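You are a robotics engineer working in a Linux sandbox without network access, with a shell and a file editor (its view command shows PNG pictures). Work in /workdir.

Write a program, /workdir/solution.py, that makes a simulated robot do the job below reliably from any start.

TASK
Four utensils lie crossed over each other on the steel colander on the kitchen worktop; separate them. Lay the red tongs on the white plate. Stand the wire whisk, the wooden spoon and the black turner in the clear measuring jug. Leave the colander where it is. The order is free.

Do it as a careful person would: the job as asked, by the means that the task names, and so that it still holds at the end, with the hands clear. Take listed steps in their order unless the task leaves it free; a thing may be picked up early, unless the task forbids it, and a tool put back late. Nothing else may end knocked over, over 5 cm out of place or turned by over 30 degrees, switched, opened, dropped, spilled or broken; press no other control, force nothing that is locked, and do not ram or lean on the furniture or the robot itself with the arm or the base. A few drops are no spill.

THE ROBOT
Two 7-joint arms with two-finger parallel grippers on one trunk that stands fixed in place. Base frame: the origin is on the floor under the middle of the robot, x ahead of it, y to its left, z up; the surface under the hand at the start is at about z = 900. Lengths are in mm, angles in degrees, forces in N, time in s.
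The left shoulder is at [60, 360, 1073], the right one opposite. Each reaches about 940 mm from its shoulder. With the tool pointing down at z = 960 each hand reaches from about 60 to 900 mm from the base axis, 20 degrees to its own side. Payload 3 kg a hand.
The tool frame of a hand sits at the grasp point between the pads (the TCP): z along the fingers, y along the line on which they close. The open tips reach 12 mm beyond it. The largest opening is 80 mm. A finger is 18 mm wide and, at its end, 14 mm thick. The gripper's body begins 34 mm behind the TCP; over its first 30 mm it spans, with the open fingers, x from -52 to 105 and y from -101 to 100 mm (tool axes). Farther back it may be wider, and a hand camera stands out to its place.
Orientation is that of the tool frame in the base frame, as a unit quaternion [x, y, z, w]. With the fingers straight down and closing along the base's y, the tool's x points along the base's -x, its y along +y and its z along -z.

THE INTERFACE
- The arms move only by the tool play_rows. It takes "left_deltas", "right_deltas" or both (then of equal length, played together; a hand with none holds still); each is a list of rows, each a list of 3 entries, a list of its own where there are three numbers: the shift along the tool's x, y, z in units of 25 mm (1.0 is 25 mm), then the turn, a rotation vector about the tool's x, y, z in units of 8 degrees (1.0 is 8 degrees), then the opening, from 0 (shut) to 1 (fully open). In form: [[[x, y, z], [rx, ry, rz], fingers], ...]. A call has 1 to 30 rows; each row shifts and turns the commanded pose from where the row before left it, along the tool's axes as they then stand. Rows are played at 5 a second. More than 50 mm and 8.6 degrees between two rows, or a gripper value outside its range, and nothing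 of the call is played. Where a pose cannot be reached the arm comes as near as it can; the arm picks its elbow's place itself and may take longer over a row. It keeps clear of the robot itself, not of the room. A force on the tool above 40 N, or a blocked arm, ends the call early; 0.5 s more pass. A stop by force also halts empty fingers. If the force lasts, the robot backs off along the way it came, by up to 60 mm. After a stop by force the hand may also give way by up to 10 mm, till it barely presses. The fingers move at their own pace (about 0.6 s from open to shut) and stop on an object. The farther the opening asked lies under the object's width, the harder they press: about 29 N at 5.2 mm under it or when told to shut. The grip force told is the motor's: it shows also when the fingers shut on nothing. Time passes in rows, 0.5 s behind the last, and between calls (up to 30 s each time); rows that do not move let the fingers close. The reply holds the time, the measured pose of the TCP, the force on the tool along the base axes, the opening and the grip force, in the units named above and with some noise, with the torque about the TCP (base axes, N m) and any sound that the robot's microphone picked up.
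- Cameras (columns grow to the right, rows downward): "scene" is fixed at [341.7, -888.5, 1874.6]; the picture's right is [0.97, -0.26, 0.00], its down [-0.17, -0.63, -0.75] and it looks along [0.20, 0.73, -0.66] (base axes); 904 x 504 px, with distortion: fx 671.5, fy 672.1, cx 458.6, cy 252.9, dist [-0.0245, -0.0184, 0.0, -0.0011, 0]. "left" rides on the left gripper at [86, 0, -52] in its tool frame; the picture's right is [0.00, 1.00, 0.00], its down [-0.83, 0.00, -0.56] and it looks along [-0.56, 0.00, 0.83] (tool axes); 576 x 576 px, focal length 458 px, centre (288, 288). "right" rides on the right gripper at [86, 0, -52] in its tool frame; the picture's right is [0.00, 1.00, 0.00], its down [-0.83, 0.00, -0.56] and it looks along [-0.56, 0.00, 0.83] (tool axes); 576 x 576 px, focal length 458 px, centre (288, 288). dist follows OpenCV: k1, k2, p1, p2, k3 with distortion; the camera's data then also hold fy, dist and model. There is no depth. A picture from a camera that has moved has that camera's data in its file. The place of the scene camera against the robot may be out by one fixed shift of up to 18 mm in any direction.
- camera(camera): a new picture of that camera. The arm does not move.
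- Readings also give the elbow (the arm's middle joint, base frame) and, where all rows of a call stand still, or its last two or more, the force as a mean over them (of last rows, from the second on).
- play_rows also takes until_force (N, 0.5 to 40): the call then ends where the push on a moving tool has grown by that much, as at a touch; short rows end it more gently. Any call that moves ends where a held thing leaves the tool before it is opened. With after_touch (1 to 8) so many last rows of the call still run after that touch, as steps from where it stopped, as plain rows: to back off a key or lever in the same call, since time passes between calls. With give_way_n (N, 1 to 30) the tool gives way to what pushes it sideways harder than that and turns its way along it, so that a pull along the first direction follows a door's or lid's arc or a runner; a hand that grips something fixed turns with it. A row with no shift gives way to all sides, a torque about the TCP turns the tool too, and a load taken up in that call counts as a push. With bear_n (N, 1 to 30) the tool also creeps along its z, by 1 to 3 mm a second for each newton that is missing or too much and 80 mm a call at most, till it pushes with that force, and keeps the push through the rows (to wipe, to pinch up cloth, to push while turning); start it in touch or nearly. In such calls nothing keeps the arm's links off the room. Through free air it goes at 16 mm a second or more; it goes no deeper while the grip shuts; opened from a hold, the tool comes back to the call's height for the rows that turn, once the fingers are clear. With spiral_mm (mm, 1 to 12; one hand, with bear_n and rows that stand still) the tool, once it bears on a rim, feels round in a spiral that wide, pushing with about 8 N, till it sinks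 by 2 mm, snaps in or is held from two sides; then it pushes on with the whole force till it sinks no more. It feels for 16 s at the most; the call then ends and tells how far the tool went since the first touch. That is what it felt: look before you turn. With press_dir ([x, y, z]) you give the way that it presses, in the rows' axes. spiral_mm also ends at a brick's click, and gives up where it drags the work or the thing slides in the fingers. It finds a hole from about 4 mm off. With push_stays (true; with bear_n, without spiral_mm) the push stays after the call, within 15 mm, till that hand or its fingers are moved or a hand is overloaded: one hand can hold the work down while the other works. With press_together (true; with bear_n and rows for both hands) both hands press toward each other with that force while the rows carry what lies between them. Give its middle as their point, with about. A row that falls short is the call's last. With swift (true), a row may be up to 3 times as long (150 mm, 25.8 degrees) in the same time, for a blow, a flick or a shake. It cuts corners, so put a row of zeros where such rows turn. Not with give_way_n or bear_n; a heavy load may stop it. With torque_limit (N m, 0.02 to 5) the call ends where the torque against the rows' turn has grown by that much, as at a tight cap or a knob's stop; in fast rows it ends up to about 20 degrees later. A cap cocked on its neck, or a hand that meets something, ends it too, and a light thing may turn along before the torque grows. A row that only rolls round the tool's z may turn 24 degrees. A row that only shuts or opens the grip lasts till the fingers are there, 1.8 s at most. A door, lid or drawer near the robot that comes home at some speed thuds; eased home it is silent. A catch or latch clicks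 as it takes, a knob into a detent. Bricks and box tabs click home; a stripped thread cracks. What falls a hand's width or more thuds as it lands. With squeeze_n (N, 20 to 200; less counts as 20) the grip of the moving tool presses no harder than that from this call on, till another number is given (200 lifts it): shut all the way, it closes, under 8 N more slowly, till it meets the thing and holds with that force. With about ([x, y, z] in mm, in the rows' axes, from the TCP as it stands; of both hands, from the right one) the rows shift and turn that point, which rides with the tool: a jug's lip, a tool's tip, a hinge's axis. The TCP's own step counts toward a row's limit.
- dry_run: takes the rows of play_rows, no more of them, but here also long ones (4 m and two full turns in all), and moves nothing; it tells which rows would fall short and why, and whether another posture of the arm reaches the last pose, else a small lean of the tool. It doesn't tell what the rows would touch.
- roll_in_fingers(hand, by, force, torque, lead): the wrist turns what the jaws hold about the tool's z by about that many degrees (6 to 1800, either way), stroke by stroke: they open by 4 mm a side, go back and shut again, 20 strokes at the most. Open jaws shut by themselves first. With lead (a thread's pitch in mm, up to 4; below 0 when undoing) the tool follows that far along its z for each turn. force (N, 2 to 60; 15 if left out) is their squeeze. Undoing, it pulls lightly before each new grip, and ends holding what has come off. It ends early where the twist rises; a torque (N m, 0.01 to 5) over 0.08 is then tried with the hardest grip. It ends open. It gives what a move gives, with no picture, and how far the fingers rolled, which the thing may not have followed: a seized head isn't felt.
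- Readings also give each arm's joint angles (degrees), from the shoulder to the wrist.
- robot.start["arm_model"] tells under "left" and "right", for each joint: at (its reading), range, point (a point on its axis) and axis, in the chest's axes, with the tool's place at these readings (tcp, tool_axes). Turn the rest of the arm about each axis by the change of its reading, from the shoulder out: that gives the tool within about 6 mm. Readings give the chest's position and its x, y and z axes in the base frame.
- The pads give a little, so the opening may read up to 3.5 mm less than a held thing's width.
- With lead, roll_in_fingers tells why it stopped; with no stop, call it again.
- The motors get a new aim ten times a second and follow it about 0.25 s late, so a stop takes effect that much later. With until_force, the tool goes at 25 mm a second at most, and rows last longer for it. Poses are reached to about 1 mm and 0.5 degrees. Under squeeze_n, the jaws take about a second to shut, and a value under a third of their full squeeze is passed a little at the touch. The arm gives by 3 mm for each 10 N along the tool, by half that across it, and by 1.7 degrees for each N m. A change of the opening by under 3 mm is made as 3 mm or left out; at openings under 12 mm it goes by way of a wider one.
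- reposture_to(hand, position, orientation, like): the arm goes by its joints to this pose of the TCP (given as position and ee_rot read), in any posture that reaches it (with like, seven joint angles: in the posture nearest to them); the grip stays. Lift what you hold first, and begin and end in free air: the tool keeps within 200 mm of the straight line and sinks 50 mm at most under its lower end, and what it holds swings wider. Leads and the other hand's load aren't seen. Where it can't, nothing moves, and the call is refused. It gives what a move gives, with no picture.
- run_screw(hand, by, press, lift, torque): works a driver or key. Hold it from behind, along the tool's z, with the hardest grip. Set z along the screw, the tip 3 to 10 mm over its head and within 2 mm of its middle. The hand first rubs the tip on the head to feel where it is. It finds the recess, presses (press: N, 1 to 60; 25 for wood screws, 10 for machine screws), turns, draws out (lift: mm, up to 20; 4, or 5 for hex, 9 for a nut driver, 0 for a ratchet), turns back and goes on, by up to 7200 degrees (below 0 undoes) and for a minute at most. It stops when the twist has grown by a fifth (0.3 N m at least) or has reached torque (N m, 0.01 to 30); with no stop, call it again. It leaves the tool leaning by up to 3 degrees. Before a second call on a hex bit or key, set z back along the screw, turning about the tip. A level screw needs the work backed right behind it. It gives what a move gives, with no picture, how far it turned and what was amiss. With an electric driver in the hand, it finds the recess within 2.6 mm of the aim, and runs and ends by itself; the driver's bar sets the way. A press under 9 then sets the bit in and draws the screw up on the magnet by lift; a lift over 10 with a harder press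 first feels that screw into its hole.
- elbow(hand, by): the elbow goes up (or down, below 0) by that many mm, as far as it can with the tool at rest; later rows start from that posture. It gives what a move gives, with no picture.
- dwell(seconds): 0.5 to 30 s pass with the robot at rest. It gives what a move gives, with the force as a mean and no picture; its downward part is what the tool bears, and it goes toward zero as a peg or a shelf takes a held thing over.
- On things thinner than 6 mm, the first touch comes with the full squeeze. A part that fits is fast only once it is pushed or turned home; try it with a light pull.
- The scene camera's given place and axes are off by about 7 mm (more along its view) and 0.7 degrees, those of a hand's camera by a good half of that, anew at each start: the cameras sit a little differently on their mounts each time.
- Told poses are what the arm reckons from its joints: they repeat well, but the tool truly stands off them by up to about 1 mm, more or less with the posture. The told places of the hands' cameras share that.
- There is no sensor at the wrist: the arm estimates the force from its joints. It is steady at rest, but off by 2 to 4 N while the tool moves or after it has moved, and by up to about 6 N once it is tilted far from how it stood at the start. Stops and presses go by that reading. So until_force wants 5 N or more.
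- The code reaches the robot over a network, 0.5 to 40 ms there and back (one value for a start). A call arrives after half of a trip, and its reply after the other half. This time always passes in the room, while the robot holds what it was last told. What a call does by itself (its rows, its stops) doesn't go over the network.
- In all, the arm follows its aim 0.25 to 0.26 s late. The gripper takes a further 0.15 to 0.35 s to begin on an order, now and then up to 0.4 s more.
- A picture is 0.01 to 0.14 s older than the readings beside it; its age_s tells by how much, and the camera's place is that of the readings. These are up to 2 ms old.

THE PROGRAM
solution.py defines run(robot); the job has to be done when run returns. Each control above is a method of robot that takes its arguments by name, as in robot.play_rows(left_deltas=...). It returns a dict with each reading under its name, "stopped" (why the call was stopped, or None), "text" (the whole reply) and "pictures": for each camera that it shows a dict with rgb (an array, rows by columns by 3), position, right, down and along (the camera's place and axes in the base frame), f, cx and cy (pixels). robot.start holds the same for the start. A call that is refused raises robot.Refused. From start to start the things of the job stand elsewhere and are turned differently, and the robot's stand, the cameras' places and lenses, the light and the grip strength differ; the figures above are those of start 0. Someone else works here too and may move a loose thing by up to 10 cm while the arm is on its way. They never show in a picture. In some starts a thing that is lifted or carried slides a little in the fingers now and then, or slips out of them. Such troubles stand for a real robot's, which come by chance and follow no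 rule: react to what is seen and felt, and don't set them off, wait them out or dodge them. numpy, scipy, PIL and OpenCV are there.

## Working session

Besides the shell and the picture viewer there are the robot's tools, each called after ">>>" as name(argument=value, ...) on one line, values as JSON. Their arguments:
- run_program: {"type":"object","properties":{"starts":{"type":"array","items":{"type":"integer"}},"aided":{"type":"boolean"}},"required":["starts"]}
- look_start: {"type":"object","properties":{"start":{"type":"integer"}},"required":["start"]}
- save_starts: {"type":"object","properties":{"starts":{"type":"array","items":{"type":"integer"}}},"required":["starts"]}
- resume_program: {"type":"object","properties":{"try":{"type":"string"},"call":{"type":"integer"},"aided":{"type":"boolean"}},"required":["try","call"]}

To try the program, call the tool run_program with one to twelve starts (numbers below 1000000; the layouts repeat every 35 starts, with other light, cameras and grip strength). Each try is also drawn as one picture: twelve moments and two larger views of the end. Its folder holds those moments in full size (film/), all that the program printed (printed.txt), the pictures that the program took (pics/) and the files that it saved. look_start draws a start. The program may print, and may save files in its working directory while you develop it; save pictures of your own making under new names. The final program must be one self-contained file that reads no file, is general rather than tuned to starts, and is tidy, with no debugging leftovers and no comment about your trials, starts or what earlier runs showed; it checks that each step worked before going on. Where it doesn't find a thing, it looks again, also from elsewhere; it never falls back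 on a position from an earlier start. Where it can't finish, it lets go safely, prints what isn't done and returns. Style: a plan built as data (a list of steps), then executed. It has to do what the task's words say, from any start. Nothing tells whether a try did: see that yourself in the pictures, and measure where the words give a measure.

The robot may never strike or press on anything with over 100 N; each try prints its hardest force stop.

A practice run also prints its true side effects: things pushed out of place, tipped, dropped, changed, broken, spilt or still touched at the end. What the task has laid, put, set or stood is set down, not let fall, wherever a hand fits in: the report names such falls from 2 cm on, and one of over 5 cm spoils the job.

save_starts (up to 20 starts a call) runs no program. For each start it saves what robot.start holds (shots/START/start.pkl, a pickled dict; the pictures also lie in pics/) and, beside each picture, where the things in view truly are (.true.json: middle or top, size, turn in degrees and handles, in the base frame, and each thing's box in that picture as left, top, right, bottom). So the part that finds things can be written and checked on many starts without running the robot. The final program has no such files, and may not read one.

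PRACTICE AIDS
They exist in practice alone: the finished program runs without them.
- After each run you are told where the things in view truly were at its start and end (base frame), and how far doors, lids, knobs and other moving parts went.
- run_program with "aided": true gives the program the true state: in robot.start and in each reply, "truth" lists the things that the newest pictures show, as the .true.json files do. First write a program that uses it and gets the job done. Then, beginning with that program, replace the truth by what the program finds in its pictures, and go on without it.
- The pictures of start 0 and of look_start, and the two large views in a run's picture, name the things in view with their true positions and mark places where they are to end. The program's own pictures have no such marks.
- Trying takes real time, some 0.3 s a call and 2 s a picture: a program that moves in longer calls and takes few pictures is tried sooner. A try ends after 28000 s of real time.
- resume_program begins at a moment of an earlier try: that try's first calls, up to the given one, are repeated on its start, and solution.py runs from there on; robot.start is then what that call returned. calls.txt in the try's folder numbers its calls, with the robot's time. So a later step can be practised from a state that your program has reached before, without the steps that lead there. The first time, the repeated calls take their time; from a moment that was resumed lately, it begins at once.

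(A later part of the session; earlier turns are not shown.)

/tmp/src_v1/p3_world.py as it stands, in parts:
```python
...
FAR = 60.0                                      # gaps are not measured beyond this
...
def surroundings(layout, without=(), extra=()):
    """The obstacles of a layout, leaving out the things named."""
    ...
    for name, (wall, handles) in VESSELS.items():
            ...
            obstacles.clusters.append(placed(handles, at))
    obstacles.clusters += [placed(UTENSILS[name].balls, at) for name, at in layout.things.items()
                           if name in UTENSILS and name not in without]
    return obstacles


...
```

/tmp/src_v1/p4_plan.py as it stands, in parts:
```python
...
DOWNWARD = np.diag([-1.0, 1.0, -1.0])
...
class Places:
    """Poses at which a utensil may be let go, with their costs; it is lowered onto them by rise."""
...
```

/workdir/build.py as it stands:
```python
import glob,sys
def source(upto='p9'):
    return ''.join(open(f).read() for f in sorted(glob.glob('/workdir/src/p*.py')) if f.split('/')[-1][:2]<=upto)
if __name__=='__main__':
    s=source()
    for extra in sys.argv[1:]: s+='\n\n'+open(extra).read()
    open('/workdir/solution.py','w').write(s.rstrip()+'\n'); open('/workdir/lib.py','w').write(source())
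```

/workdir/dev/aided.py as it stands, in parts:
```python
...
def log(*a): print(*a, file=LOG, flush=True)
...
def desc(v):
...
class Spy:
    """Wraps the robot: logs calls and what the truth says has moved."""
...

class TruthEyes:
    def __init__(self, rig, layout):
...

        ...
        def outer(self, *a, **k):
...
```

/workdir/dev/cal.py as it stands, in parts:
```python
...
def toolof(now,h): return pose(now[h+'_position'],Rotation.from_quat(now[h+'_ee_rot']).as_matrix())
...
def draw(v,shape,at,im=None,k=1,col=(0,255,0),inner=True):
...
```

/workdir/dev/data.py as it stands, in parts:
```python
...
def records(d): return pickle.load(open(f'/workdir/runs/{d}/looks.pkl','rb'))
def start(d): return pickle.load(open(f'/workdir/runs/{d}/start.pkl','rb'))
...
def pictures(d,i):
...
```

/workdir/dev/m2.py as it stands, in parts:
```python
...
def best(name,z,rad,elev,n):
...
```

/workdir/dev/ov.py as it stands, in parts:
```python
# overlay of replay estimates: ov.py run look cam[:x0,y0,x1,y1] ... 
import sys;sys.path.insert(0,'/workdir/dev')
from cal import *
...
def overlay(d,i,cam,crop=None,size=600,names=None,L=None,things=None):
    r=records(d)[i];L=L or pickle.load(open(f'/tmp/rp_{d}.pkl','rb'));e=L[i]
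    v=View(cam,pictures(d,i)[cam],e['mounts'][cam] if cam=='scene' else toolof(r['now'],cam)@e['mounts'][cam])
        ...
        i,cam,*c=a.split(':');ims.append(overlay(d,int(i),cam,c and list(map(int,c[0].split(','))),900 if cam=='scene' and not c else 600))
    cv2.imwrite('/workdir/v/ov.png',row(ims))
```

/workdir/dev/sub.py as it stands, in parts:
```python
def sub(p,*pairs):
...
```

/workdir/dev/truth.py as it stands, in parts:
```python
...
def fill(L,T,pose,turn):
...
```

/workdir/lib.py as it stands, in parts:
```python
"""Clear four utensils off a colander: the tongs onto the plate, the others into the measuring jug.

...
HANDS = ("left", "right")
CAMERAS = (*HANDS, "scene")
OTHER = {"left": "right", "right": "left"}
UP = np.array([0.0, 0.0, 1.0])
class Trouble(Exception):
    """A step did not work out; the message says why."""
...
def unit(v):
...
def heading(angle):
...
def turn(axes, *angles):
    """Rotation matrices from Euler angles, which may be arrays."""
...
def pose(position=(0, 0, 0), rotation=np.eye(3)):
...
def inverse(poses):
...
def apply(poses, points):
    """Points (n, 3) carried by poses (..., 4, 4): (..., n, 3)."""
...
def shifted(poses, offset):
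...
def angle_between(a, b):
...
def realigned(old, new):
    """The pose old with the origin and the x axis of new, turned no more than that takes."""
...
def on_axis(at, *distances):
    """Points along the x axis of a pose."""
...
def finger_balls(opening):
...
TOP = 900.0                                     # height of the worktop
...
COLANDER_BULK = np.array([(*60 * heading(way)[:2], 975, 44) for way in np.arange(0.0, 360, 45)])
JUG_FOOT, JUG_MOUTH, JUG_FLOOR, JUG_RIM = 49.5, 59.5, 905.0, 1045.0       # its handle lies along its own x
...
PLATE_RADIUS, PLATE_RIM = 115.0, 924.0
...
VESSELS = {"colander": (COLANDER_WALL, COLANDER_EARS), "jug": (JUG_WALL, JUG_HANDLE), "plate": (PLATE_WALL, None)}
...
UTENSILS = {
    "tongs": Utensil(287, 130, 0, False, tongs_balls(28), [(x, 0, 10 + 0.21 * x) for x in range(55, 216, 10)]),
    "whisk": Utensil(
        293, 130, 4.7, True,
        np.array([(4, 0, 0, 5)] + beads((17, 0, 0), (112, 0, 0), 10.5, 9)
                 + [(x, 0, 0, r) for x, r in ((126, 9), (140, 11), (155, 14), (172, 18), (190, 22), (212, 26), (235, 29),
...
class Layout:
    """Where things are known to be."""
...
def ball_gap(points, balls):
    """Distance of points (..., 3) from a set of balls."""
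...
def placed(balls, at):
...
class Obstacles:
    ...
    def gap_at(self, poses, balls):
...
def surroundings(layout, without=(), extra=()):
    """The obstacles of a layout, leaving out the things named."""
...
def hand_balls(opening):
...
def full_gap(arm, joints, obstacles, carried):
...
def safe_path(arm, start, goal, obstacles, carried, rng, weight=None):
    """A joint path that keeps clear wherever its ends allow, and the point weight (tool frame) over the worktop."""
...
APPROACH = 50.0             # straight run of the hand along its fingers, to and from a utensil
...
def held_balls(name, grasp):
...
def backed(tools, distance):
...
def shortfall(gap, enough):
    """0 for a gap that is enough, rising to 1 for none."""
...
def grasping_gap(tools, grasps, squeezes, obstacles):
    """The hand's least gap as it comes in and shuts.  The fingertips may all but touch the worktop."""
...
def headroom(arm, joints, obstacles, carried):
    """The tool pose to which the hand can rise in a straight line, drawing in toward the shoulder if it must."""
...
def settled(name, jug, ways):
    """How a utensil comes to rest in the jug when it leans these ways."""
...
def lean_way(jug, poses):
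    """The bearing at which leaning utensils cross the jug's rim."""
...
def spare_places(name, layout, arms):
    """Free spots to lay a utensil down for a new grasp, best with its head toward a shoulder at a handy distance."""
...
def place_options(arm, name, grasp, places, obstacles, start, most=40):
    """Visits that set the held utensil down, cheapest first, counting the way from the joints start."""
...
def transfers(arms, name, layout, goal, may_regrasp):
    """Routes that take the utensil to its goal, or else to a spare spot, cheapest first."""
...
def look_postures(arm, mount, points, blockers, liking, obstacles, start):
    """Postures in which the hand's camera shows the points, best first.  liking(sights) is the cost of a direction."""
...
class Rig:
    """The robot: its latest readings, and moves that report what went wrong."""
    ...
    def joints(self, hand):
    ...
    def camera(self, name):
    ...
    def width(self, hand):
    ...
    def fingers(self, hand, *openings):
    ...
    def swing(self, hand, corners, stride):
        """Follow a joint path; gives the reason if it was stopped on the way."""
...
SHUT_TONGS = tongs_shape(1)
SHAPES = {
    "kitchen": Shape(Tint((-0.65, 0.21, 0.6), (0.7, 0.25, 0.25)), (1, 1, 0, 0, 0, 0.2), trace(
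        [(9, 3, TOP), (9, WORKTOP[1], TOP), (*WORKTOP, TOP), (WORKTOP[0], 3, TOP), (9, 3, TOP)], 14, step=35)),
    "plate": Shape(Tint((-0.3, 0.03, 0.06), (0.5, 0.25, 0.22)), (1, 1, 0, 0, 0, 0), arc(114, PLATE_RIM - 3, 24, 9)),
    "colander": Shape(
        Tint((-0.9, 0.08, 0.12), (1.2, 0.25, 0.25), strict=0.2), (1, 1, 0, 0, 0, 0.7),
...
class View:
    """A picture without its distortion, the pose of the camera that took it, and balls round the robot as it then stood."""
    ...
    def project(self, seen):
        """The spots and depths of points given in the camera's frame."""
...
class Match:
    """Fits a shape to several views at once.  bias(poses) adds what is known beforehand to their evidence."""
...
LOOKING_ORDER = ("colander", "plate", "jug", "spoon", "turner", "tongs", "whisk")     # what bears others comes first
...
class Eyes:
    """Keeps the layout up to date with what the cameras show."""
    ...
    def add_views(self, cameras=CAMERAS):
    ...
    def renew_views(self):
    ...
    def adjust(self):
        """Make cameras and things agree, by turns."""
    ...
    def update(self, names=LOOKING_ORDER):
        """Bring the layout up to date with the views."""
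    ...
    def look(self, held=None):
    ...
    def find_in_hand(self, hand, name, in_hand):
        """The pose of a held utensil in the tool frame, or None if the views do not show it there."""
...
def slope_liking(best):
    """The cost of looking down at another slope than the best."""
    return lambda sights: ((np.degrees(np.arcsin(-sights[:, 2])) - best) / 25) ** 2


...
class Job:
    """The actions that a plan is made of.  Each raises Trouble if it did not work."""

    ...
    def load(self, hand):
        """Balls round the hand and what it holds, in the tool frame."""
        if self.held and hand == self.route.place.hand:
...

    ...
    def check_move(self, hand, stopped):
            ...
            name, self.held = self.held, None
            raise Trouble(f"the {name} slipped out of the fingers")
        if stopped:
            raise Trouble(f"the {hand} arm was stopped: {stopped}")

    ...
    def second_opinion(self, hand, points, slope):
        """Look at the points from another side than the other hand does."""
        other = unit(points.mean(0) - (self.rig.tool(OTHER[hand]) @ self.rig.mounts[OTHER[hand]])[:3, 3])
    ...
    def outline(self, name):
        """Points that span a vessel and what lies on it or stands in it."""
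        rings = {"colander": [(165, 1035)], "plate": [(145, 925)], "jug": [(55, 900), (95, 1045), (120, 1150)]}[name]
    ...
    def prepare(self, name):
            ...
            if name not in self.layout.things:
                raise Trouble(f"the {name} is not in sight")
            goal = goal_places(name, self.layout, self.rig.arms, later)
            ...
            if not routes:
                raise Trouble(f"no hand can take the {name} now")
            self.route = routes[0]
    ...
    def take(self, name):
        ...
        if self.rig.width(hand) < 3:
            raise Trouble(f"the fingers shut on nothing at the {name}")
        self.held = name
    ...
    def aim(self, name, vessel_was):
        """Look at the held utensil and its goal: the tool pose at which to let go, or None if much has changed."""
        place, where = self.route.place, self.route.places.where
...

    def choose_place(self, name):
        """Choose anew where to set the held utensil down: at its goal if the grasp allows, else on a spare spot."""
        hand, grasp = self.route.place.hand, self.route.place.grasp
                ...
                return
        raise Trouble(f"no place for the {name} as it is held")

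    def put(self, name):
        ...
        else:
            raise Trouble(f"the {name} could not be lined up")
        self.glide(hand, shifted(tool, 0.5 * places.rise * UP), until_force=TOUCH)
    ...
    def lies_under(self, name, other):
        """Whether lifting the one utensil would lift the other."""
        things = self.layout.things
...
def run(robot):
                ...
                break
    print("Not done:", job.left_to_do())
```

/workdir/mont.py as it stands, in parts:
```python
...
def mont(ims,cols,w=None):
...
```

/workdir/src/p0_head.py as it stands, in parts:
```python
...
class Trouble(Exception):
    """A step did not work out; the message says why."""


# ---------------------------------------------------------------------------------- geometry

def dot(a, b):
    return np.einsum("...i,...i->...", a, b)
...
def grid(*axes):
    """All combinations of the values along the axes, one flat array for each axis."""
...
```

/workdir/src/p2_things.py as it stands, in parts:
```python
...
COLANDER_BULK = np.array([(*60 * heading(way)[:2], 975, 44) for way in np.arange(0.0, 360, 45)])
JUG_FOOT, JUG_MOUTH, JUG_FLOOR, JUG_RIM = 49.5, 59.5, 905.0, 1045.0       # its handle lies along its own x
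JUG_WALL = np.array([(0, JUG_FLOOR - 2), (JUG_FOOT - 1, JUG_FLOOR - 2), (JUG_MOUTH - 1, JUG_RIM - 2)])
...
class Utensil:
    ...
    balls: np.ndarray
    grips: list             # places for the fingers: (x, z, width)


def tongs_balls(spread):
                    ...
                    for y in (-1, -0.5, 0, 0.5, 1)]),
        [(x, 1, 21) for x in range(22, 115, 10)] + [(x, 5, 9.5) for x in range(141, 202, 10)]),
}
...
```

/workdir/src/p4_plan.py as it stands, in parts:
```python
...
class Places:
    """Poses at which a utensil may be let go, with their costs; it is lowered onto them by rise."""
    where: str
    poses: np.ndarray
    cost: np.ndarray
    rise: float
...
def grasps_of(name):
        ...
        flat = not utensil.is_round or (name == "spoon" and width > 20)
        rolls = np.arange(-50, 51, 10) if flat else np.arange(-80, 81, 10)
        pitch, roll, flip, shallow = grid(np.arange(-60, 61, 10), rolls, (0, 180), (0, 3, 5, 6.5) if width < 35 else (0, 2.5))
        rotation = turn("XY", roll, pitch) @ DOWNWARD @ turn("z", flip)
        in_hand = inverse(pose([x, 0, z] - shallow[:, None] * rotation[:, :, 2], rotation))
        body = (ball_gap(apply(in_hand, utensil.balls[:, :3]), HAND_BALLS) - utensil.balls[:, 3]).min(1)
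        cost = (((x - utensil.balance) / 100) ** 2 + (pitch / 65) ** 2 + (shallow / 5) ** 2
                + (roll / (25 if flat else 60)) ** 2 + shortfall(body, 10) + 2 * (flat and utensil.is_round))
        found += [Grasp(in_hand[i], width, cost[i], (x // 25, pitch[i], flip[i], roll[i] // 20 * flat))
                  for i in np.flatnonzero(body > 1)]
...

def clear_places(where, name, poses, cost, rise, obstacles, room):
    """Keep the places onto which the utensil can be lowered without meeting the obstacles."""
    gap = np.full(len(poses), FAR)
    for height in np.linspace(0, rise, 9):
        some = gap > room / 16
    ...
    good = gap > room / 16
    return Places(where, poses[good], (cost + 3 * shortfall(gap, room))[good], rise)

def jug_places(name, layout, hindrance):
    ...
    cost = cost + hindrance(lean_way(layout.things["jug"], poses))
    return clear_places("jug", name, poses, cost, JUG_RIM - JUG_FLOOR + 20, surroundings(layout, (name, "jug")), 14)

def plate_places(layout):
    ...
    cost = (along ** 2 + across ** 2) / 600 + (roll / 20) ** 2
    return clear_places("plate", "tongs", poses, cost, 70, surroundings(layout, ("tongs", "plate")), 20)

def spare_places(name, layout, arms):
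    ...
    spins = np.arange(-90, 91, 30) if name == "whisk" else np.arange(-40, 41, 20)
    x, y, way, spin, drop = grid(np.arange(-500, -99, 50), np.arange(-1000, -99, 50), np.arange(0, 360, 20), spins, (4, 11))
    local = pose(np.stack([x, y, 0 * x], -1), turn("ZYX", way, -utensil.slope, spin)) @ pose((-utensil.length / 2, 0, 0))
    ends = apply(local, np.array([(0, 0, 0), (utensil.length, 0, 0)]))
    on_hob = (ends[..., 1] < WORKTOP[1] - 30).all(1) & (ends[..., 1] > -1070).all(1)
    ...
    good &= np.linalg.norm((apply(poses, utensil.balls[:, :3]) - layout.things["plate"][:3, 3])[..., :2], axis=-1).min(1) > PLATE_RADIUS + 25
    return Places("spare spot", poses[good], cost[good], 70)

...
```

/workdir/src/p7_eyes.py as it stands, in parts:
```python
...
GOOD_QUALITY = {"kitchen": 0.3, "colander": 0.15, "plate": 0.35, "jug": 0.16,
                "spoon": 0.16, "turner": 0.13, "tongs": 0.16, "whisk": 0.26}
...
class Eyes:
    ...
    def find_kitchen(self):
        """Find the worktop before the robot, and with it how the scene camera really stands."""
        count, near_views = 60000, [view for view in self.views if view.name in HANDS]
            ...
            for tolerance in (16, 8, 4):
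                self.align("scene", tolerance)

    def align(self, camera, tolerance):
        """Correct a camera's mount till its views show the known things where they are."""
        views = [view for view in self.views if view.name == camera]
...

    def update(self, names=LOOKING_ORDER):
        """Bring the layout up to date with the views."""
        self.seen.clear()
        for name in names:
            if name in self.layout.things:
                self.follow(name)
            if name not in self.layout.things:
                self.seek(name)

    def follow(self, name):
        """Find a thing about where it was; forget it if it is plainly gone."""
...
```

```bash
cd /workdir && mkdir -p /tmp/new && cat > /tmp/new/p8_job.py <<'E'


# ---------------------------------------------------------------------------------- the job

GOALS = {"tongs": "plate", "whisk": "jug", "spoon": "jug", "turner": "jug"}
TOUCH = 10.0                # force at which a move near things is given up
SWAY = 0.2                  # by how much the far end of a held utensil may swing, for each mm of its length
SLIGHT = 14.0               # a change that moves the hand up to this far is made up for without planning anew
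RINGS = {"colander": [(165, 1035)], "plate": [(145, 925)], "jug": [(55, 900), (95, 1045), (120, 1150)]}
SEARCH_SPOTS = [(-440, -450), (-440, -150), (-150, -150), (-150, -450), (-420, -800), (-170, -800)]     # kitchen frame


def slope_liking(best):
    """The cost of looking down at another slope than the best."""
    return lambda sights: ((np.degrees(np.arcsin(-sights[:, 2])) - best) / 25) ** 2


def rings(centre, sizes):
    """Points on level circles (radius, height) round a centre."""
    return centre + np.concatenate([radius * heading(np.arange(0, 360, 45.0)) + height * UP for radius, height in sizes])


def stray(tool, planned):
    """The farthest that any part of the hand stands from where it was to be."""
    balls = hand_balls(40)[:, :3]
    return np.linalg.norm(apply(tool, balls) - apply(planned, balls), axis=1).max()


class Job:
    """The actions that a plan is made of.  Each raises Trouble if it did not work."""

    def __init__(self, robot):
        self.rig = Rig(robot)
        self.layout = Layout()
        self.eyes = Eyes(self.rig, self.layout)
        self.rng = np.random.default_rng(0)
        self.route = None           # how the present utensil is to be moved
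        self.held = None            # its name, while it is in a hand
        self.way_back = None        # a hand that is in among the things, and the pose to which it can draw back
        self.in_doubt = True        # whether everything has to be looked at before work goes on
        self.failures = Counter()
        self.detours = Counter()    # how often each utensil was laid down for a new grasp

    # ------------------------------------------------------------------ moving

    def holds(self, hand):
        return self.held is not None and hand == self.route.place.hand

    def load(self, hand):
        """Balls round the hand and what it holds, in the tool frame."""
        if self.holds(hand):
            grasp = self.route.place.grasp
            return np.concatenate([hand_balls(grasp.width), held_balls(self.held, grasp)])
        return hand_balls(self.rig.asked[hand])

    def body(self, hand):
        return np.concatenate([self.rig.body(hand), placed(self.load(hand), self.rig.tool(hand)) + [0, 0, 0, 10]])

    def path(self, hand, goal, berth):
        load, weight = self.load(hand), None
        if self.holds(hand):
            weight = on_axis(self.route.place.grasp.in_hand, UTENSILS[self.held].balance)
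            load[:, 3] += SWAY * np.maximum(np.linalg.norm(load[:, :3], axis=1) - 110, 0)
        obstacles = surroundings(self.layout, extra=[self.body(OTHER[hand]) + [0, 0, 0, berth]])
        return safe_path(self.rig.arms[hand], self.rig.joints(hand), goal, obstacles, load, self.rng, weight)

    def travel(self, hand, goals):
        """Go to the first of these postures to which there is a way; gives whether there was one."""
        for berth in (0, 30, 60):
            path = next(filter(None, (self.path(hand, goal, berth) for goal in goals[:4])), None)
            if path is None:
                break
            try:
                self.check_move(hand, self.rig.swing(hand, path, 35 - berth / 3))
                return True
            except self.rig.robot.Refused:
                continue
        return False

    def enter(self, visit):
        if not self.travel(visit.hand, [visit.entry]):
            raise Trouble(f"no way for the {visit.hand} arm")
        self.way_back = visit.hand, self.rig.tool(visit.hand)

    def glide(self, hand, target, **options):
        self.check_move(hand, self.rig.glide(hand, target, **options))

    def check_move(self, hand, stopped):
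        if self.holds(hand) and self.rig.width(hand) < 3:
            name, self.held = self.held, None
            self.way_back = self.way_back and (hand, backed(self.rig.tool(hand), APPROACH))
            raise Trouble(f"the {name} slipped out of the fingers")
        if stopped:
            raise Trouble(f"the {hand} arm was stopped: {stopped}")

    def release(self):
        hand, grasp = self.route.place.hand, self.route.place.grasp
        self.layout.things[self.held], self.held = self.rig.tool(hand) @ grasp.in_hand, None
        self.rig.fingers(hand, grasp.opening)
        self.way_back = None
        self.glide(hand, backed(self.rig.tool(hand), APPROACH), speed=40)

    # ------------------------------------------------------------------ looking

    def place_of(self, name):
        if name not in self.layout.things:
            raise Trouble(f"the {name} is not in sight")
        return self.layout.things[name]

    def outline(self, vessel):
        """Points that span a vessel and what lies on it or stands in it."""
        return rings(self.place_of(vessel)[:3, 3], RINGS[vessel])

    def nearer_hand(self, points):
        return min(HANDS, key=lambda hand: np.linalg.norm(self.rig.arms[hand].shoulder - points.mean(0)))

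    def watch(self, hand, points, liking, keep_out=()):
        """Bring the hand's camera to where it shows the points, clear of the balls keep_out; gives whether it got there."""
        if self.rig.asked[hand] < 80 and surroundings(self.layout).gap_at(self.rig.tool(hand), finger_balls(80)) > 8:
            self.rig.fingers(hand, 80)
        others = [self.body(OTHER[hand]), *keep_out]
        blockers = np.concatenate(keep_out or others) - [0, 0, 0, 25]
        if "colander" in self.layout.things:
            blockers = np.concatenate([blockers, placed(COLANDER_BULK, self.layout.things["colander"])])
        obstacles = surroundings(self.layout, extra=[balls + [0, 0, 0, 25] for balls in others])
        return self.travel(hand, look_postures(self.rig.arms[hand], self.rig.mounts[hand], points, blockers, liking,
                                               obstacles, self.rig.joints(hand)))

    def second_opinion(self, hand, points):
        """Look at the points from another side than the other hand does."""
        other = unit(points.mean(0) - self.rig.camera(OTHER[hand])[:3, 3])
        self.watch(hand, points, lambda sights: slope_liking(55)(sights) + 4 * shortfall(angle_between(sights, other), 70))

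    def post_observer(self, name):
        """Let the idle hand watch what is left of the route, out of the other's way."""
        pick, place, places = self.route.pick, self.route.place, self.route.places
        arm, held = self.rig.arms[place.hand], held_balls(name, place.grasp)
        keep_out = [self.rig.body(place.hand, joints) for joints in (place.entry, place.exit)]
        keep_out.append(placed(held, arm.tool(place.entry)) * [1, 1, 1, 0] + [0, 0, 0, 25])
        length, lying = UTENSILS[name].length, place.tool @ place.grasp.in_hand
        points = [on_axis(lying, 0, 70, 140), on_axis(shifted(lying, places.rise * UP), 0, 70, 140, length)]
        if not self.held:
            keep_out.append(self.rig.body(pick.hand, pick.entry))
            points.append(on_axis(self.place_of(name), 0, length / 2, length))

        def liking(sights):
            return slope_liking(48)(sights) + 3 * shortfall(np.abs(sights @ place.tool[:3, 1]), 0.7) * (places.where == "jug")

        if not self.watch(OTHER[place.hand], np.concatenate(points), liking, keep_out):
            raise Trouble(f"the {OTHER[place.hand]} arm cannot make way")

    def look_around(self, names):
        """Look from elsewhere for as long as any of these things is missing."""
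        for spot in apply(self.layout.kitchen, np.column_stack([SEARCH_SPOTS, np.zeros(len(SEARCH_SPOTS))])):
            if all(name in self.layout.things for name in names):
                return
            points = rings(spot, [(170, TOP)])
            hand = self.nearer_hand(points)
            self.watch(hand, points, slope_liking(65))
            self.eyes.add_views([hand, "scene"])
            self.eyes.update(names)

    def find_kitchen(self):
        """Find the worktop; if need be, the hands turn where they are to show more."""
        starts = {hand: self.rig.tool(hand) for hand in HANDS}
        for twist in (0, 20, -20):
            if twist:
                for hand in HANDS:
                    self.glide(hand, starts[hand] @ pose(rotation=turn("zy", twist, 12)), until_force=TOUCH)
                self.eyes.add_views()
            if self.eyes.find_kitchen():
                return
        raise Trouble("the worktop is not in sight")

    # ------------------------------------------------------------------ actions

    def back_off(self):
        """Draw a hand that is in among the things back the way it came."""
        if self.way_back:
            (hand, tool), self.way_back = self.way_back, None
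            if not self.held:
                self.rig.fingers(hand, self.route.place.grasp.opening)
            self.glide(hand, tool, until_force=2 * TOUCH)

    def survey(self):
        """Find everything: the vessels from afar, then the utensils from close by."""
        self.eyes.renew_views()
        if self.layout.kitchen is None:
            self.find_kitchen()
        self.eyes.update(VESSELS)
        self.look_around(VESSELS)
        hand = self.nearer_hand(self.outline("jug"))
        self.watch(hand, self.outline("jug")[:16], slope_liking(70))
        self.watch(OTHER[hand], self.outline("colander"), slope_liking(55))
        self.eyes.add_views(HANDS)
        self.second_opinion(hand, self.outline("colander"))
        self.eyes.add_views([hand])
        self.eyes.update(thorough=True)
        self.eyes.adjust()
        self.look_around([name for name in LOOKING_ORDER if not self.failures[name] > 2])
        self.in_doubt = False

    def goal_places(self, name):
        for vessel in VESSELS:
            self.place_of(vessel)
        later = [other for other in self.left_to_do() if other != name and other in self.layout.things]
        return goal_places(name, self.layout, self.rig.arms, later)

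    def choose_route(self, name):
        """Choose a grasp and a place: at the goal if a grasp serves for that, else on a spare spot."""
        self.place_of(name)
        routes = transfers(self.rig.arms, name, self.layout, self.goal_places(name), may_regrasp=not self.detours[name])
        if not routes:
            self.failures[name] += 1
            raise Change(f"no hand can take the {name} now")
        self.route = routes[0]

    def choose_place(self, name):
        """Choose anew where to set the held utensil down: at its goal if the grasp allows, else on a spare spot."""
        hand, grasp = self.route.place.hand, self.route.place.grasp
        choices = [self.goal_places(name), spare_places(name, self.layout, self.rig.arms.values())]
        for places in choices[::-1] if self.failures[name] > 1 + 2 * self.detours[name] else choices:
            visits = place_options(self.rig.arms[hand], name, grasp, places, surroundings(self.layout), self.rig.joints(hand))
            if visits:
                self.route = replace(self.route, place=visits[0], places=places)
                return self.post_observer(name)
        raise Trouble(f"no place for the {name} as it is held")

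    def take(self, name):
        pick = self.route.pick
        hand, planned = pick.hand, self.place_of(name)
        self.post_observer(name)
        self.rig.fingers(hand, pick.grasp.opening)
        self.enter(pick)
        self.eyes.look()
        tool = realigned(planned, self.place_of(name)) @ inverse(pick.grasp.in_hand)
        room = grasping_gap(tool[None], [pick.grasp], name == "tongs", surroundings(self.layout, (name,)))[0]
        if stray(tool, pick.tool) > SLIGHT or room < -1:
            self.way_back = None
            raise Change(f"the {name} does not lie as it seemed to")
        self.glide(hand, backed(tool, APPROACH - 12))
        self.glide(hand, tool, until_force=TOUCH)
        self.rig.fingers(hand, 0)
        if self.rig.width(hand) < 3:
            raise Trouble(f"the fingers shut on nothing at the {name}")
        self.held = name
        del self.layout.things[name]
        self.glide(hand, shifted(tool, (pick.leave - pick.tool)[:3, 3]), speed=40)
        self.way_back = None
        self.glide(hand, headroom(self.rig.arms[hand], self.rig.joints(hand),
                                  surroundings(self.layout, extra=[self.body(OTHER[hand])]), self.load(hand)))

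    def drift(self):
        """How far the vessel for which the route is bound has moved since the route was chosen."""
        places = self.route.places
        return self.place_of(places.where)[:3, 3] - places.centre if places.where in VESSELS else np.zeros(3)

    def aim(self, name):
        """Look at the held utensil and its goal: the tool pose at which to let go, or None if much has changed."""
        place, places = self.route.place, self.route.places
        self.eyes.look(held=name)
        in_hand = self.eyes.find_in_hand(place.hand, name, place.grasp.in_hand)
        in_hand = place.grasp.in_hand if in_hand is None else realigned(place.grasp.in_hand, in_hand)
        at = shifted(place.tool @ place.grasp.in_hand, self.drift())
        way_down = shifted(np.tile(at, (6, 1, 1)), np.outer(np.linspace(0, places.rise, 6), UP))
        room = surroundings(self.layout, (places.where,)).gap_at(way_down[1:], UTENSILS[name].balls).min()
        if stray(at @ inverse(in_hand), place.tool) <= SLIGHT and room > -3:
            return at @ inverse(in_hand)
        place.grasp = replace(place.grasp, in_hand=in_hand)
        return None

    def line_up(self, name):
        """Bring the held utensil part of the way down onto its place; gives the tool pose at which to let go."""
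        hand = self.route.place.hand
        if np.linalg.norm(self.drift()) > SLIGHT / 2:
            self.choose_place(name)
        for _ in range(6):
            rise = self.route.places.rise * UP
            self.enter(self.route.place)
            tool = self.aim(name)
            if tool is not None:
                self.way_back = hand, shifted(tool, rise)
                self.glide(hand, shifted(tool, rise))
                self.glide(hand, shifted(tool, 0.6 * rise), until_force=TOUCH)
                tool = self.aim(name)
            if tool is not None:
                return tool
            self.back_off()
            self.choose_place(name)
        raise Trouble(f"the {name} could not be lined up")

    def put(self, name):
        tool = self.line_up(name)
        hand, places = self.route.place.hand, self.route.places
        self.glide(hand, shifted(tool, 0.5 * places.rise * UP), until_force=TOUCH)
        stopped = self.rig.glide(hand, tool, until_force=TOUCH)
        self.check_move(hand, stopped if stray(self.rig.tool(hand), tool) > SLIGHT else None)
        self.release()
        self.layout.things[name] = shifted(self.route.place.tool @ self.route.place.grasp.in_hand, self.drift())
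        if places.where == "jug":
            jug = self.place_of("jug")
            self.layout.things[name] = settled(name, jug, lean_way(jug, self.layout.things[name]))
        self.eyes.look()

    def inspect(self, name):
        """Look from close by at the utensil that was set down, and see whether it is at its goal."""
        place, where = self.route.place, self.route.places.where
        self.second_opinion(place.hand, self.outline(where) if where in VESSELS else on_axis(
            place.tool @ place.grasp.in_hand, -40, UTENSILS[name].length + 40))
        self.eyes.look()
        if name not in self.eyes.seen or (where in VESSELS and not self.is_done(name)):
            raise Trouble(f"the {name} is not seen at the {where}")
        if where not in VESSELS:
            self.detours[name] += 1
            raise Change(f"the {name} was laid down for a new grasp")

    def let_go(self):
        """If nothing better can be done with a held utensil: lower it till it touches something, and open."""
        if self.held:
            hand = self.route.place.hand
            self.rig.glide(hand, shifted(self.rig.tool(hand), (TOP - self.rig.tool(hand)[2, 3]) * UP), until_force=TOUCH)
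            self.release()

    def withdraw(self):
        """Take any hand that is still close to something away from it."""
        for hand in HANDS if "colander" in self.layout.things else ():
            if full_gap(self.rig.arms[hand], self.rig.joints(hand), surroundings(self.layout), self.load(hand)) < 20:
                self.watch(hand, self.outline("colander"), slope_liking(60))

    # ------------------------------------------------------------------ the state of the job

    def is_done(self, name):
        at, vessel = self.layout.things.get(name), self.layout.things.get(GOALS[name])
        if at is None or vessel is None:
            return False
        end, middle = on_axis(at, 0, UTENSILS[name].length / 2) - vessel[:3, 3]
        if GOALS[name] == "plate":
            return np.hypot(*middle[:2]) < 0.55 * PLATE_RADIUS and middle[2] < PLATE_RIM + 35
        return np.hypot(*end[:2]) < JUG_MOUTH and end[2] < JUG_FLOOR + 45 and angle_between(at[:3, 0], UP) < 45

    def left_to_do(self):
        return [name for name in GOALS if not self.is_done(name)]

    def lies_under(self, name, other):
        """Whether lifting the one utensil would lift the other."""
        things = self.layout.things
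        if name == other or name not in things or other not in things:
            return False
        own, others = (placed(UTENSILS[n].balls, things[n]) for n in (name, other))
        above, below = ((ball_gap(own[:, :3] + height * UP, others) - own[:, 3]).min() for height in (18, -18))
        return above < min(0, below)


# ---------------------------------------------------------------------------------- the plan

ROUNDS = 30                 # how often a plan may be made
PATIENCE = 5                # how often one utensil, or the survey, may fail


@dataclass
class Step:
    action: str             # a method of Job
    name: str = None        # the utensil that it deals with


ENDING = [Step("back_off"), Step("let_go"), Step("withdraw")]


def build_plan(job):
    """The steps still to do.  Utensils that lie on top come first; those that gave trouble wait."""
    if job.held:
        steps = [Step("back_off")] + [Step(action, job.held) for action in ("choose_place", "put", "inspect")]
        return steps if job.failures[job.held] <= PATIENCE else ENDING
    if job.in_doubt:
        return [Step("back_off"), Step("survey")] if job.failures[None] < PATIENCE else []
    waiting, plan = job.left_to_do(), []
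    while ready := [name for name in waiting if job.failures[name] < PATIENCE
                    and not any(job.lies_under(name, other) for other in waiting)]:
        name = min(ready, key=job.failures.__getitem__)
        waiting.remove(name)
        plan += [Step(action, name) for action in ("choose_route", "take", "put", "inspect")]
    return plan


def execute(job, plan):
    """Do the steps in order, till one does not work."""
    for step in plan:
        try:
            getattr(job, step.action)(*filter(None, [step.name]))
        except Change as change:
            print(f"Planning anew: {change}.")
            return
        except (Trouble, job.rig.robot.Refused) as trouble:
            print(f"Trouble in {step.action}: {trouble}.")
            job.failures[step.name] += 1
            job.in_doubt = True
            return


def run(robot):
    job = Job(robot)
    for _ in range(ROUNDS):
        plan = build_plan(job)
        if not plan:
            break
        execute(job, plan)
    for step in ENDING:
        execute(job, [step])
    left = job.left_to_do()
    print("Not done: " + ", ".join(f"{name} to the {GOALS[name]}" for name in left) if left else "All four utensils are in place.")
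E
sleep 420; ls -la /tmp/rp_*.txt | cut -c24-; cat /tmp/replay.out
```

```text
t  521 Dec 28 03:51 /tmp/rp_006_start1.txt
t 4110 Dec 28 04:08 /tmp/rp_006_start14.txt
t 6640 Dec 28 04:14 /tmp/rp_006_start2.txt
t  517 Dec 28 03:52 /tmp/rp_006_start34.txt
t  477 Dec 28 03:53 /tmp/rp_007_start35.txt
t  474 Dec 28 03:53 /tmp/rp_007_start36.txt
t  517 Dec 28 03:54 /tmp/rp_007_start37.txt
t  476 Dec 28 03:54 /tmp/rp_007_start38.txt
t  479 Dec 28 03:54 /tmp/rp_007_start39.txt
t  474 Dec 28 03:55 /tmp/rp_007_start44.txt
t  490 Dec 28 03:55 /tmp/rp_007_start50.txt
t  519 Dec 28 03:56 /tmp/rp_007_start53.txt
t  516 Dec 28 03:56 /tmp/rp_007_start57.txt
t  481 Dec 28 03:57 /tmp/rp_007_start62.txt
```

```bash
cd /workdir && cp /tmp/new/p8_job.py src/p8_job.py && python3 - <<'E'
import sys;sys.path.insert(0,'dev')
from sub import sub
sub('src/p0_head.py',('''    """A step did not work out; the message says why."""
''','''    """A step did not work out; the message says why."""


class Change(Trouble):
    """Things are not as the plan took them to be, but they are in sight: a new plan is all that it takes."""
'''))
sub('src/p8_job.py',
('''        for twist in (0, 20, -20):''','''        for twist in (0, 30, -30):'''),
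('turn("zy", twist, 12)','turn("z", twist)'),
('''            self.layout.things[name] = settled(name, jug, lean_way(jug, self.layout.things[name]))
''','''            self.layout.things[name] = settled(name, jug, lean_way(jug, self.layout.things[name]))
        self.detours[name] += places.where not in VESSELS
'''),
('''            self.detours[name] += 1
            raise Change''','''            raise Change'''),
('''    waiting, plan = job.left_to_do(), []
    while ready := [name for name in waiting if job.failures[name] < PATIENCE
                    and not any(job.lies_under(name, other) for other in waiting)]:
        name = min(ready, key=job.failures.__getitem__)
        waiting.remove(name)
''','''    given_up = [name for name in job.left_to_do() if job.failures[name] >= PATIENCE]
    waiting = [name for name in job.left_to_do() if not any(name == other or job.lies_under(name, other) for other in given_up)]
    plan = []
    while waiting:
        name = min(waiting, key=lambda n: (any(job.lies_under(n, other) for other in waiting), job.failures[n]))
        waiting.remove(name)
'''))
sub('src/p4_plan.py',
('''    where: str
    poses''','''    where: str
    centre: np.ndarray      # where that vessel stood when they were chosen
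    poses'''),
('''def clear_places(where, name, poses, cost, rise, obstacles, room):
    """Keep the places onto which the utensil can be lowered without meeting the obstacles."""
    gap = np.full(len(poses), FAR)
''','''def clear_places(where, name, poses, cost, rise, layout, room):
    """Keep the places onto which the utensil can be lowered without meeting other things."""
    obstacles, gap = surroundings(layout, (name, where)), np.full(len(poses), FAR)
'''),
('return Places(where, poses[good],','return Places(where, layout.things[where][:3, 3], poses[good],'),
('surroundings(layout, (name, "jug")), 14)','layout, 14)'),
('surroundings(layout, ("tongs", "plate")), 20)','layout, 20)'),
('Places("spare spot", poses[good]','Places("spare spot", None, poses[good]'),
('''        rolls = np.arange(-50, 51, 10) if flat else np.arange(-80, 81, 10)
        pitch, roll, flip, shallow = grid(np.arange(-60, 61, 10), rolls, (0, 180), (0, 3, 5, 6.5) if width < 35 else (0, 2.5))
        rotation = turn("XY", roll, pitch) @ DOWNWARD @ turn("z", flip)
''','''        rolls = np.arange(-50, 51, 10) if flat else np.arange(-80, 81, 10)
        face, pitch, roll, flip, shallow = grid(utensil.faces, np.arange(-60, 61, 10), rolls, (0, 180),
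                                                (0, 3, 5, 6.5) if width < 35 else (0, 2.5))
        rotation = turn("XY", face + roll, pitch) @ DOWNWARD @ turn("z", flip)
'''),
('(x // 25, pitch[i], flip[i], roll[i] // 20 * flat))','(x // 25, face[i], pitch[i], flip[i], roll[i] // 20 * flat))'),
('''    x, y, way, spin, drop = grid(np.arange(-500, -99, 50), np.arange(-1000, -99, 50), np.arange(0, 360, 20), spins, (4, 11))
    local = pose(np.stack([x, y, 0 * x], -1), turn("ZYX", way, -utensil.slope, spin)) @ pose((-utensil.length / 2, 0, 0))
''','''    x, y, way, face, spin, drop = grid(np.arange(-500, -99, 50), np.arange(-1000, -99, 50), np.arange(0, 360, 20),
                                       utensil.faces, spins, (4, 11))
    local = pose(np.stack([x, y, 0 * x], -1), turn("ZYX", way, -utensil.slope, face + spin)) @ pose((-utensil.length / 2, 0, 0))
'''))
sub('src/p2_things.py',
('''    grips: list             # places for the fingers: (x, z, width)
''','''    grips: list             # places for the fingers: (x, z, width)
    faces: tuple = (0,)     # the turns about x in which it can lie, as far as they differ
'''),
('''[(x, 5, 9.5) for x in range(141, 202, 10)]),''','''[(x, 5, 9.5) for x in range(141, 202, 10)], (0, 180)),'''))
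sub('src/p3_world.py',
('''    obstacles.clusters += [placed(UTENSILS[name].balls, at) for name, at in layout.things.items()
''','''    if "colander" in layout.things and layout.things.keys().isdisjoint(UTENSILS):
        obstacles.clusters.append(placed(UNSEEN_PILE, layout.things["colander"]))
    obstacles.clusters += [placed(UTENSILS[name].balls, at) for name, at in layout.things.items()
'''))
sub('src/p2_things.py',
('''JUG_FOOT,''','''UNSEEN_PILE = np.array([(*r * heading(way)[:2], 1050, 45) for r in (50, 115, 180) for way in np.arange(0.0, 360, 20)])
JUG_FOOT,'''))
sub('src/p7_eyes.py',
('''        """Find the worktop before the robot, and with it how the scene camera really stands."""''','''        """Find the worktop before the robot, and with it how the scene camera really stands; gives whether it did."""'''),
('''                self.align("scene", tolerance)

    def align''','''                self.align("scene", tolerance)
        return self.layout.kitchen is not None

    def align'''),
('''    def update(self, names=LOOKING_ORDER):
        """Bring the layout up to date with the views."""
        self.seen.clear()
        for name in names:
            if name in self.layout.things:
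                self.follow(name)
            if name not in self.layout.things:
                self.seek(name)
''','''    def update(self, names=LOOKING_ORDER, thorough=False):
        """Bring the layout up to date with the views.  If thorough, things that show only faintly are sought anew."""
        self.seen.clear()
        for name in sorted(names, key=LOOKING_ORDER.index):
            found = self.follow(name) if name in self.layout.things else None
            if name not in self.layout.things or (thorough and found.certainty < 1.3 * GOOD_QUALITY[name]):
                self.seek(name, found)
'''),
('''            del self.layout.things[name]

    def seek(self, name):
        """Find a thing wherever it may be."""
        match, bias, good, best = self.match(name), self.bias(name), GOOD_QUALITY[name], None
''','''            del self.layout.things[name]
        return found

    def seek(self, name, best):
        """Find a thing wherever it may be, if it shows better there than in the best finding so far."""
        match, bias, good = self.match(name), self.bias(name), GOOD_QUALITY[name]
'''))
E
sleep 500; ls -la /tmp/rp_*.txt | cut -c24- | head -20; cat /tmp/replay.out
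```

```text
t 7815 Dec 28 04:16 /tmp/rp_006_start1.txt
t 4110 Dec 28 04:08 /tmp/rp_006_start14.txt
t 6640 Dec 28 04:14 /tmp/rp_006_start2.txt
t 4463 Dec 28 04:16 /tmp/rp_006_start34.txt
t 3437 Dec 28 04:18 /tmp/rp_007_start35.txt
t 3494 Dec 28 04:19 /tmp/rp_007_start36.txt
t 3592 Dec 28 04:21 /tmp/rp_007_start37.txt
t 4381 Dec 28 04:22 /tmp/rp_007_start38.txt
t 3736 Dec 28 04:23 /tmp/rp_007_start39.txt
t  474 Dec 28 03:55 /tmp/rp_007_start44.txt
t  490 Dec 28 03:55 /tmp/rp_007_start50.txt
t  519 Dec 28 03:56 /tmp/rp_007_start53.txt
t  516 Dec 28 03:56 /tmp/rp_007_start57.txt
t  481 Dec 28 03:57 /tmp/rp_007_start62.txt
```

```bash
cd /workdir && python3 - <<'E'
s=open('dev/aided.py').read()
spy=s[:s.index('class TruthEyes:')]
open('dev/spy.py','w').write(spy+'''
EVENTS, FOUND, NPIC = [], {}, [0]
def shape_name(shape): return next((n for n, s in SHAPES.items() if s is shape), 'tongs' if shape is SHUT_TONGS else 'pads')
_find, _view, _add = Match.find, View.__init__, Eyes.add_views
def find(self, *a, **k):
    f = _find(self, *a, **k); FOUND.setdefault(shape_name(self.shape), []).append(f); return f
Match.find = find
def add_views(self, cameras=CAMERAS):
    _add(self, cameras)
    for v in self.views[-len(cameras):]: v.index = NPIC[0]; NPIC[0] += 1
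Eyes.add_views = add_views
def err(n, at, tr):
    if n in VESSELS:
        dy = (np.degrees(np.arctan2(*(inverse(tr) @ at)[[1, 0], 0])) + 90) % (360 if n == 'jug' else 180) - 90
        return np.linalg.norm((at - tr)[:3, 3]), 0 if n == 'plate' else dy
    L = UTENSILS[n].length; o = {'tongs': 6, 'whisk': 4}.get(n, 0)
    return tuple(np.linalg.norm(on_axis(at, 0, L) - on_axis(tr, o, L + o), axis=1))
def spy_eyes(method):
    inner = getattr(Eyes, method)
    def outer(self, *a, **k):
        spy = self.rig.robot; FOUND.clear(); before = dict(self.layout.things); t0 = time.process_time()
        out = inner(self, *a, **k)
        est = dict(self.layout.things); truth = fill(Layout(), spy.T, pose, turn).things
        if method == 'find_in_hand' and out is not None: est[a[1]] = self.rig.tool(a[0]) @ out
        EVENTS.append(dict(method=method, args=a, kw=k, call=spy.n, before=before, est=est, truth=truth, kitchen=self.layout.kitchen, mounts=dict(self.rig.mounts), seen=set(self.seen),
                           found={n: [(f.at, f.score, f.shown, f.quality) for f in F] for n, F in FOUND.items()}, held=spy.job and spy.job.held,
                           views=[(v.name, v.index, v.camera, v.robot) for v in self.views], now={k: v for k, v in self.rig.now.items() if k not in ('pictures', 'truth', 'arm_model')}))
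        row = []
        for n in (a[1],) if method == 'find_in_hand' else LOOKING_ORDER:
            if n in FOUND or method == 'adjust':
                e = '' if n not in truth or n not in est else ' e%.0f,%.0f' % err(n, est[n], truth[n])
                m = moved_by(n, before[n], est[n]) if n in before and n in est else 0
                row.append(n[:2] + (' NONE' if n not in est else e) + (f' m{m:.0f}' if m > 4 else '') + ' q' + '>'.join(f'{f.quality*100:.0f}/{f.shown:.1f}' for f in FOUND.get(n, [])))
        if method == 'find_in_hand' and out is not None: row.append('shift %s' % (on_axis(out, 0, UTENSILS[a[1]].length) - on_axis(a[2], 0, UTENSILS[a[1]].length)).ravel())
        log(f'    E{len(EVENTS)-1} {method[:3]} v{len(self.views)} t{time.process_time()-t0:.0f}', '|'.join(row))
        return out
    setattr(Eyes, method, outer)
for m in ('update', 'adjust', 'find_in_hand'): spy_eyes(m)
def moved_by(name, old, new):
    stations = (0, UTENSILS[name].length) if name in UTENSILS else (0,)
    return np.linalg.norm(on_axis(new, *stations) - on_axis(old, *stations), axis=1).max()
def spy_job(name):
    inner = getattr(Job, name)
    def outer(self, *a, **k):
        spy = self.rig.robot; spy.job = self; t0 = time.process_time()
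        log(f'#{spy.n} t{spy.now["time"]:.0f} {name}', *a)
        STATES.append(dict(step=name, args=a, call=spy.n, layout=copy.deepcopy(self.layout), route=copy.deepcopy(self.route and replace(self.route, places=replace(self.route.places, poses=None, cost=None))),
                           now={k: v for k, v in self.rig.now.items() if k not in ('pictures', 'truth', 'arm_model')}, mounts=dict(self.rig.mounts), held=self.held))
        try: return inner(self, *a, **k)
        except Trouble as e: log('  TROUBLE' if type(e) is Trouble else '  CHANGE', e); raise
        finally:
            if name in ('choose_route', 'choose_place') and self.route: log('  route', desc(self.route.pick), self.route.places.where, f'{self.route.place.cost:.1f} cpu {time.process_time()-t0:.0f}')
            if name == 'take': log('  width', self.rig.width(self.route.pick.hand), 'of', self.route.pick.grasp.width)
    setattr(Job, name, outer)
STATES = []
for m in ('survey', 'choose_route', 'take', 'put', 'inspect', 'choose_place'): spy_job(m)
plain_run = run
def run(robot):
    pickle.dump({k: v for k, v in robot.start.items()}, open('start.pkl', 'wb'))
    t0 = time.time()
    try: plain_run(Spy(robot))
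    finally:
        log('real', round(time.time() - t0), 'cpu', round(time.process_time()))
        def plain(x):
            if hasattr(x, '__dataclass_fields__'): return {'_type': type(x).__name__, **{k: plain(v) for k, v in vars(x).items()}}
            return {k: plain(v) for k, v in x.items()} if type(x) is dict else [plain(v) for v in x] if type(x) is list else x
        for e in EVENTS: e['args'] = [list(a) if isinstance(a, dict) else a for a in e['args']]
        pickle.dump(plain(dict(events=EVENTS, states=STATES)), open('trace.pkl', 'wb'))
''')
E
sleep 300; ls -la /tmp/rp_*.txt | cut -c24- | tail -5; cat /tmp/replay.out; pgrep -f replay.py
```

```text
t 5006 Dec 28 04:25 /tmp/rp_007_start44.txt
t 3471 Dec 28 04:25 /tmp/rp_007_start50.txt
t 3764 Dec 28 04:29 /tmp/rp_007_start53.txt
t 3503 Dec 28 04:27 /tmp/rp_007_start57.txt
t  481 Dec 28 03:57 /tmp/rp_007_start62.txt
4109
4117
4118
```

```bash
cd /workdir && while pgrep -f dev/replay.py >/dev/null; do sleep 5; done; python3 dev/summ.py
```

```text
time {'1': 629, '14': 139, '2': 350, '34': 156, '35': 142, '36': 144, '37': 121, '38': 163, '39': 132, '44': 203, '50': 125, '53': 229, '57': 121, '62': 121}
colander  389 err50/90/max [2. 3. 5. 1. 2. 9.] q 1/5/50 [26. 31. 50.] wide 2
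    0 
plate  389 err50/90/max [ 2.  4. 18.  0.  0.  0.] q 1/5/50 [20. 39. 66.] wide 122
    8 34.8t:18,0 39.23a:NONE 53.14t:13,0 53.15a:13,0 53.16a:13,0 53.17p:13,0 53.18i:9,0 53.19t:9,0
jug  389 err50/90/max [  2.   4.   6.   1.   3. 240.] q 1/5/50 [13. 19. 31.] wide 93
    8 1.44s:5,240 2.3t:2,206 2.10a:1,203 2.11a:2,204 2.12p:2,203 2.13i:2,202 2.20s:1,204 62.28a:3,-45
spoon  359 err50/90/max [  3.  12. 226.   4.  12. 511.] q 1/5/50 [-8. 15. 52.] wide 58
    39 1.2s:NONE 1.19s:83,86 1.20s:83,86 1.21t:9,12 1.27s:55,56 1.28s:55,56 1.29s:55,56 1.30s:41,243 1.31s:41,243 1.32s:41,243 1.33s:41,243 1.34s:41,243 1.35s:41,243 1.36s:39,244 1.37s:39,244 1.38s:39,244 1.39s:39,244 1.40s:39,244 1.41s:39,244 1.42s:39,244 1.43s:39,244 1.44s:39,244 1.45s:39,244 1.46s:39,244 34.30p:160,54 38.26a:4,12 38.27p:76,73 38.28i:76,73 39.19p:57,63 39.20i:61,68 39.21t:17,37 39.22a:14,5 44.22p:41,46 50.17p:32,17 57.19a:225,492 57.20a:226,493 57.21a:225,493 57.22p:222,492 57.23i:219,511
spoon HELD 30 err50/90/max [4. 5. 9. 3. 7. 8.] q 1/5/50 [37. 40. 61.] wide 0
    0 
turner  355 err50/90/max [  3.   5. 542.   5.   7. 804.] q 1/5/50 [-21.  10.  52.] wide 44
    8 14.27p:4,14 35.22p:16,21 38.6p:318,643 38.7i:318,643 44.33i:NONE 62.28a:542,804 62.29p:542,804 62.30i:542,804
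turner HELD 34 err50/90/max [ 3.  5. 27.  4.  8. 16.] q 1/5/50 [25. 28. 46.] wide 0
    2 37.20a:27,14 37.22a:3,16
tongs  361 err50/90/max [ 4.  6. 24.  6.  8. 22.] q 1/5/50 [-26.  -7.  46.] wide 56
    14 14.14t:17,4 14.15a:17,4 14.16a:17,4 34.6p:24,22 35.17p:NONE 37.6p:21,22 50.2s:12,18 53.14t:NONE 53.15a:NONE 53.16a:NONE 53.17p:NONE 53.20a:NONE 53.21a:NONE 53.23i:NONE
tongs HELD 28 err50/90/max [ 6.  9. 11. 33. 37. 39.] q 1/5/50 [ 6. 12. 34.] wide 0
    2 53.4a:NONE 53.5a:NONE
whisk  346 err50/90/max [  9.  23. 377.  23.  31. 686.] q 1/5/50 [11. 14. 35.] wide 236
    109 1.19s:23,22 1.20s:224,585 1.21t:222,584 1.22a:222,584 1.23a:222,584 1.24p:NONE 1.25i:NONE 1.26s:NONE 1.27s:NONE 1.28s:NONE 1.29s:NONE 1.30s:NONE 1.31s:NONE 1.32s:NONE 1.33s:NONE 1.34s:NONE 1.35s:NONE 1.36s:NONE 1.37s:NONE 1.38s:NONE 1.39s:NONE 1.40s:NONE 1.41s:NONE 1.42s:NONE 1.43s:NONE 1.44s:NONE 1.45s:NONE 1.46s:NONE 14.13i:18,23 14.14t:18,23 14.15a:18,23 14.16a:18,23 14.17p:16,25 14.18i:16,25 14.24t:17,23 14.25a:17,24 14.26a:17,25 14.27p:18,22 14.28i:18,23 2.21s:34,39
whisk HELD 43 err50/90/max [  8.  14. 180.  19.  26.  64.] q 1/5/50 [22. 23. 36.] wide 0
    4 2.10a:180,64 36.11a:26,23 38.11a:17,26 50.11a:26,42
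```

```bash
cd /workdir && export OMP_NUM_THREADS=1 OPENBLAS_NUM_THREADS=1 && cat > dev/cases.py <<'E'
# cases.py name:start.look ...  -> three views each, estimate (green) and truth (magenta)
import sys;sys.path.insert(0,'/workdir/dev')
from ov import *
ims=[]
for a in sys.argv[1:]:
    n,r=a.split(':');s,i=r.split('.');i=int(i);d=next(d for d in RUNS if d[9:]==s);L=pickle.load(open(f'/tmp/rp_{d}.pkl','rb'));e=L[i];R=records(d)[i]
    print(a,e['step'],'held',e['held'],' > '.join(f'q{f.quality*100:.0f} s{f.score*100:.0f}/{f.shown:.1f}' for f in e['found'].get(n,[])))
    P=pictures(d,i);sh=SHUT_TONGS if e['held']==n=='tongs' else SHAPES[n];tr=R['truth'][n];row_=[]
    for c in CAMERAS:
        v=View(c,P[c],e['mounts'][c] if c=='scene' else toolof(R['now'],c)@e['mounts'][c]);k=2 if c=='scene' else 320/576
        im=draw(v,sh,tr,None,k,(255,0,255),False)
        if n in e['est']: draw(v,sh,e['est'][n],im,k,(0,255,0),False)
        if c=='scene':
            z=v.project(apply(inverse(v.camera)@tr,sh.middle[None]))[0][0]*2;im=np.pad(im,((160,160),(160,160),(0,0)));im=im[int(z.imag):int(z.imag)+320,int(z.real):int(z.real)+320].copy()
        cv2.putText(im,a,(3,14),0,.5,(0,0,255));ims.append(im)
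cv2.imwrite('/workdir/v/ov.png',mont(ims,6))
E
python3 build.py; python3 dev/cases.py spoon:38.27 spoon:39.19 spoon:44.22 spoon:34.30 spoon:57.19 turner:62.28 turner:38.6 turner:44.33
```

```text
spoon:38.27 put held None q3 s-1/1.3 > q25 s34/1.3
spoon:39.19 put held None q29 s26/1.6
spoon:44.22 put held None q26 s30/1.9
spoon:34.30 put held None q26 s21/1.4 > q27 s51/1.8
spoon:57.19 aim held turner q7 s6/0.9 > q13 s12/0.9 > q13 s37/1.6 > q5 s16/1.1 > q16 s28/1.4 > q18 s37/1.6 > q10 s26/1.3 > q11 s24/1.6
turner:62.28 aim held spoon q1 s11/1.2 > q2 s12/1.2 > q-7 s-3/0.6 > q2 s12/1.2 > q17 s-5/0.0 > q35 s20/0.5 > q26 s14/0.5
turner:38.6 put held None q1 s2/1.1 > q2 s3/1.1 > q2 s3/1.1 > q-20 s-6/0.6 > q-14 s-8/0.7 > q42 s12/0.2 > q39 s10/0.2
turner:44.33 inspect held None q3 s-2/1.5 > q8 s5/1.6 > q6 s15/2.0 > q9 s9/1.0 > q-3 s-0/0.5 > q33 s4/0.1 > q6 s15/2.0 > q2 s13/1.8
```

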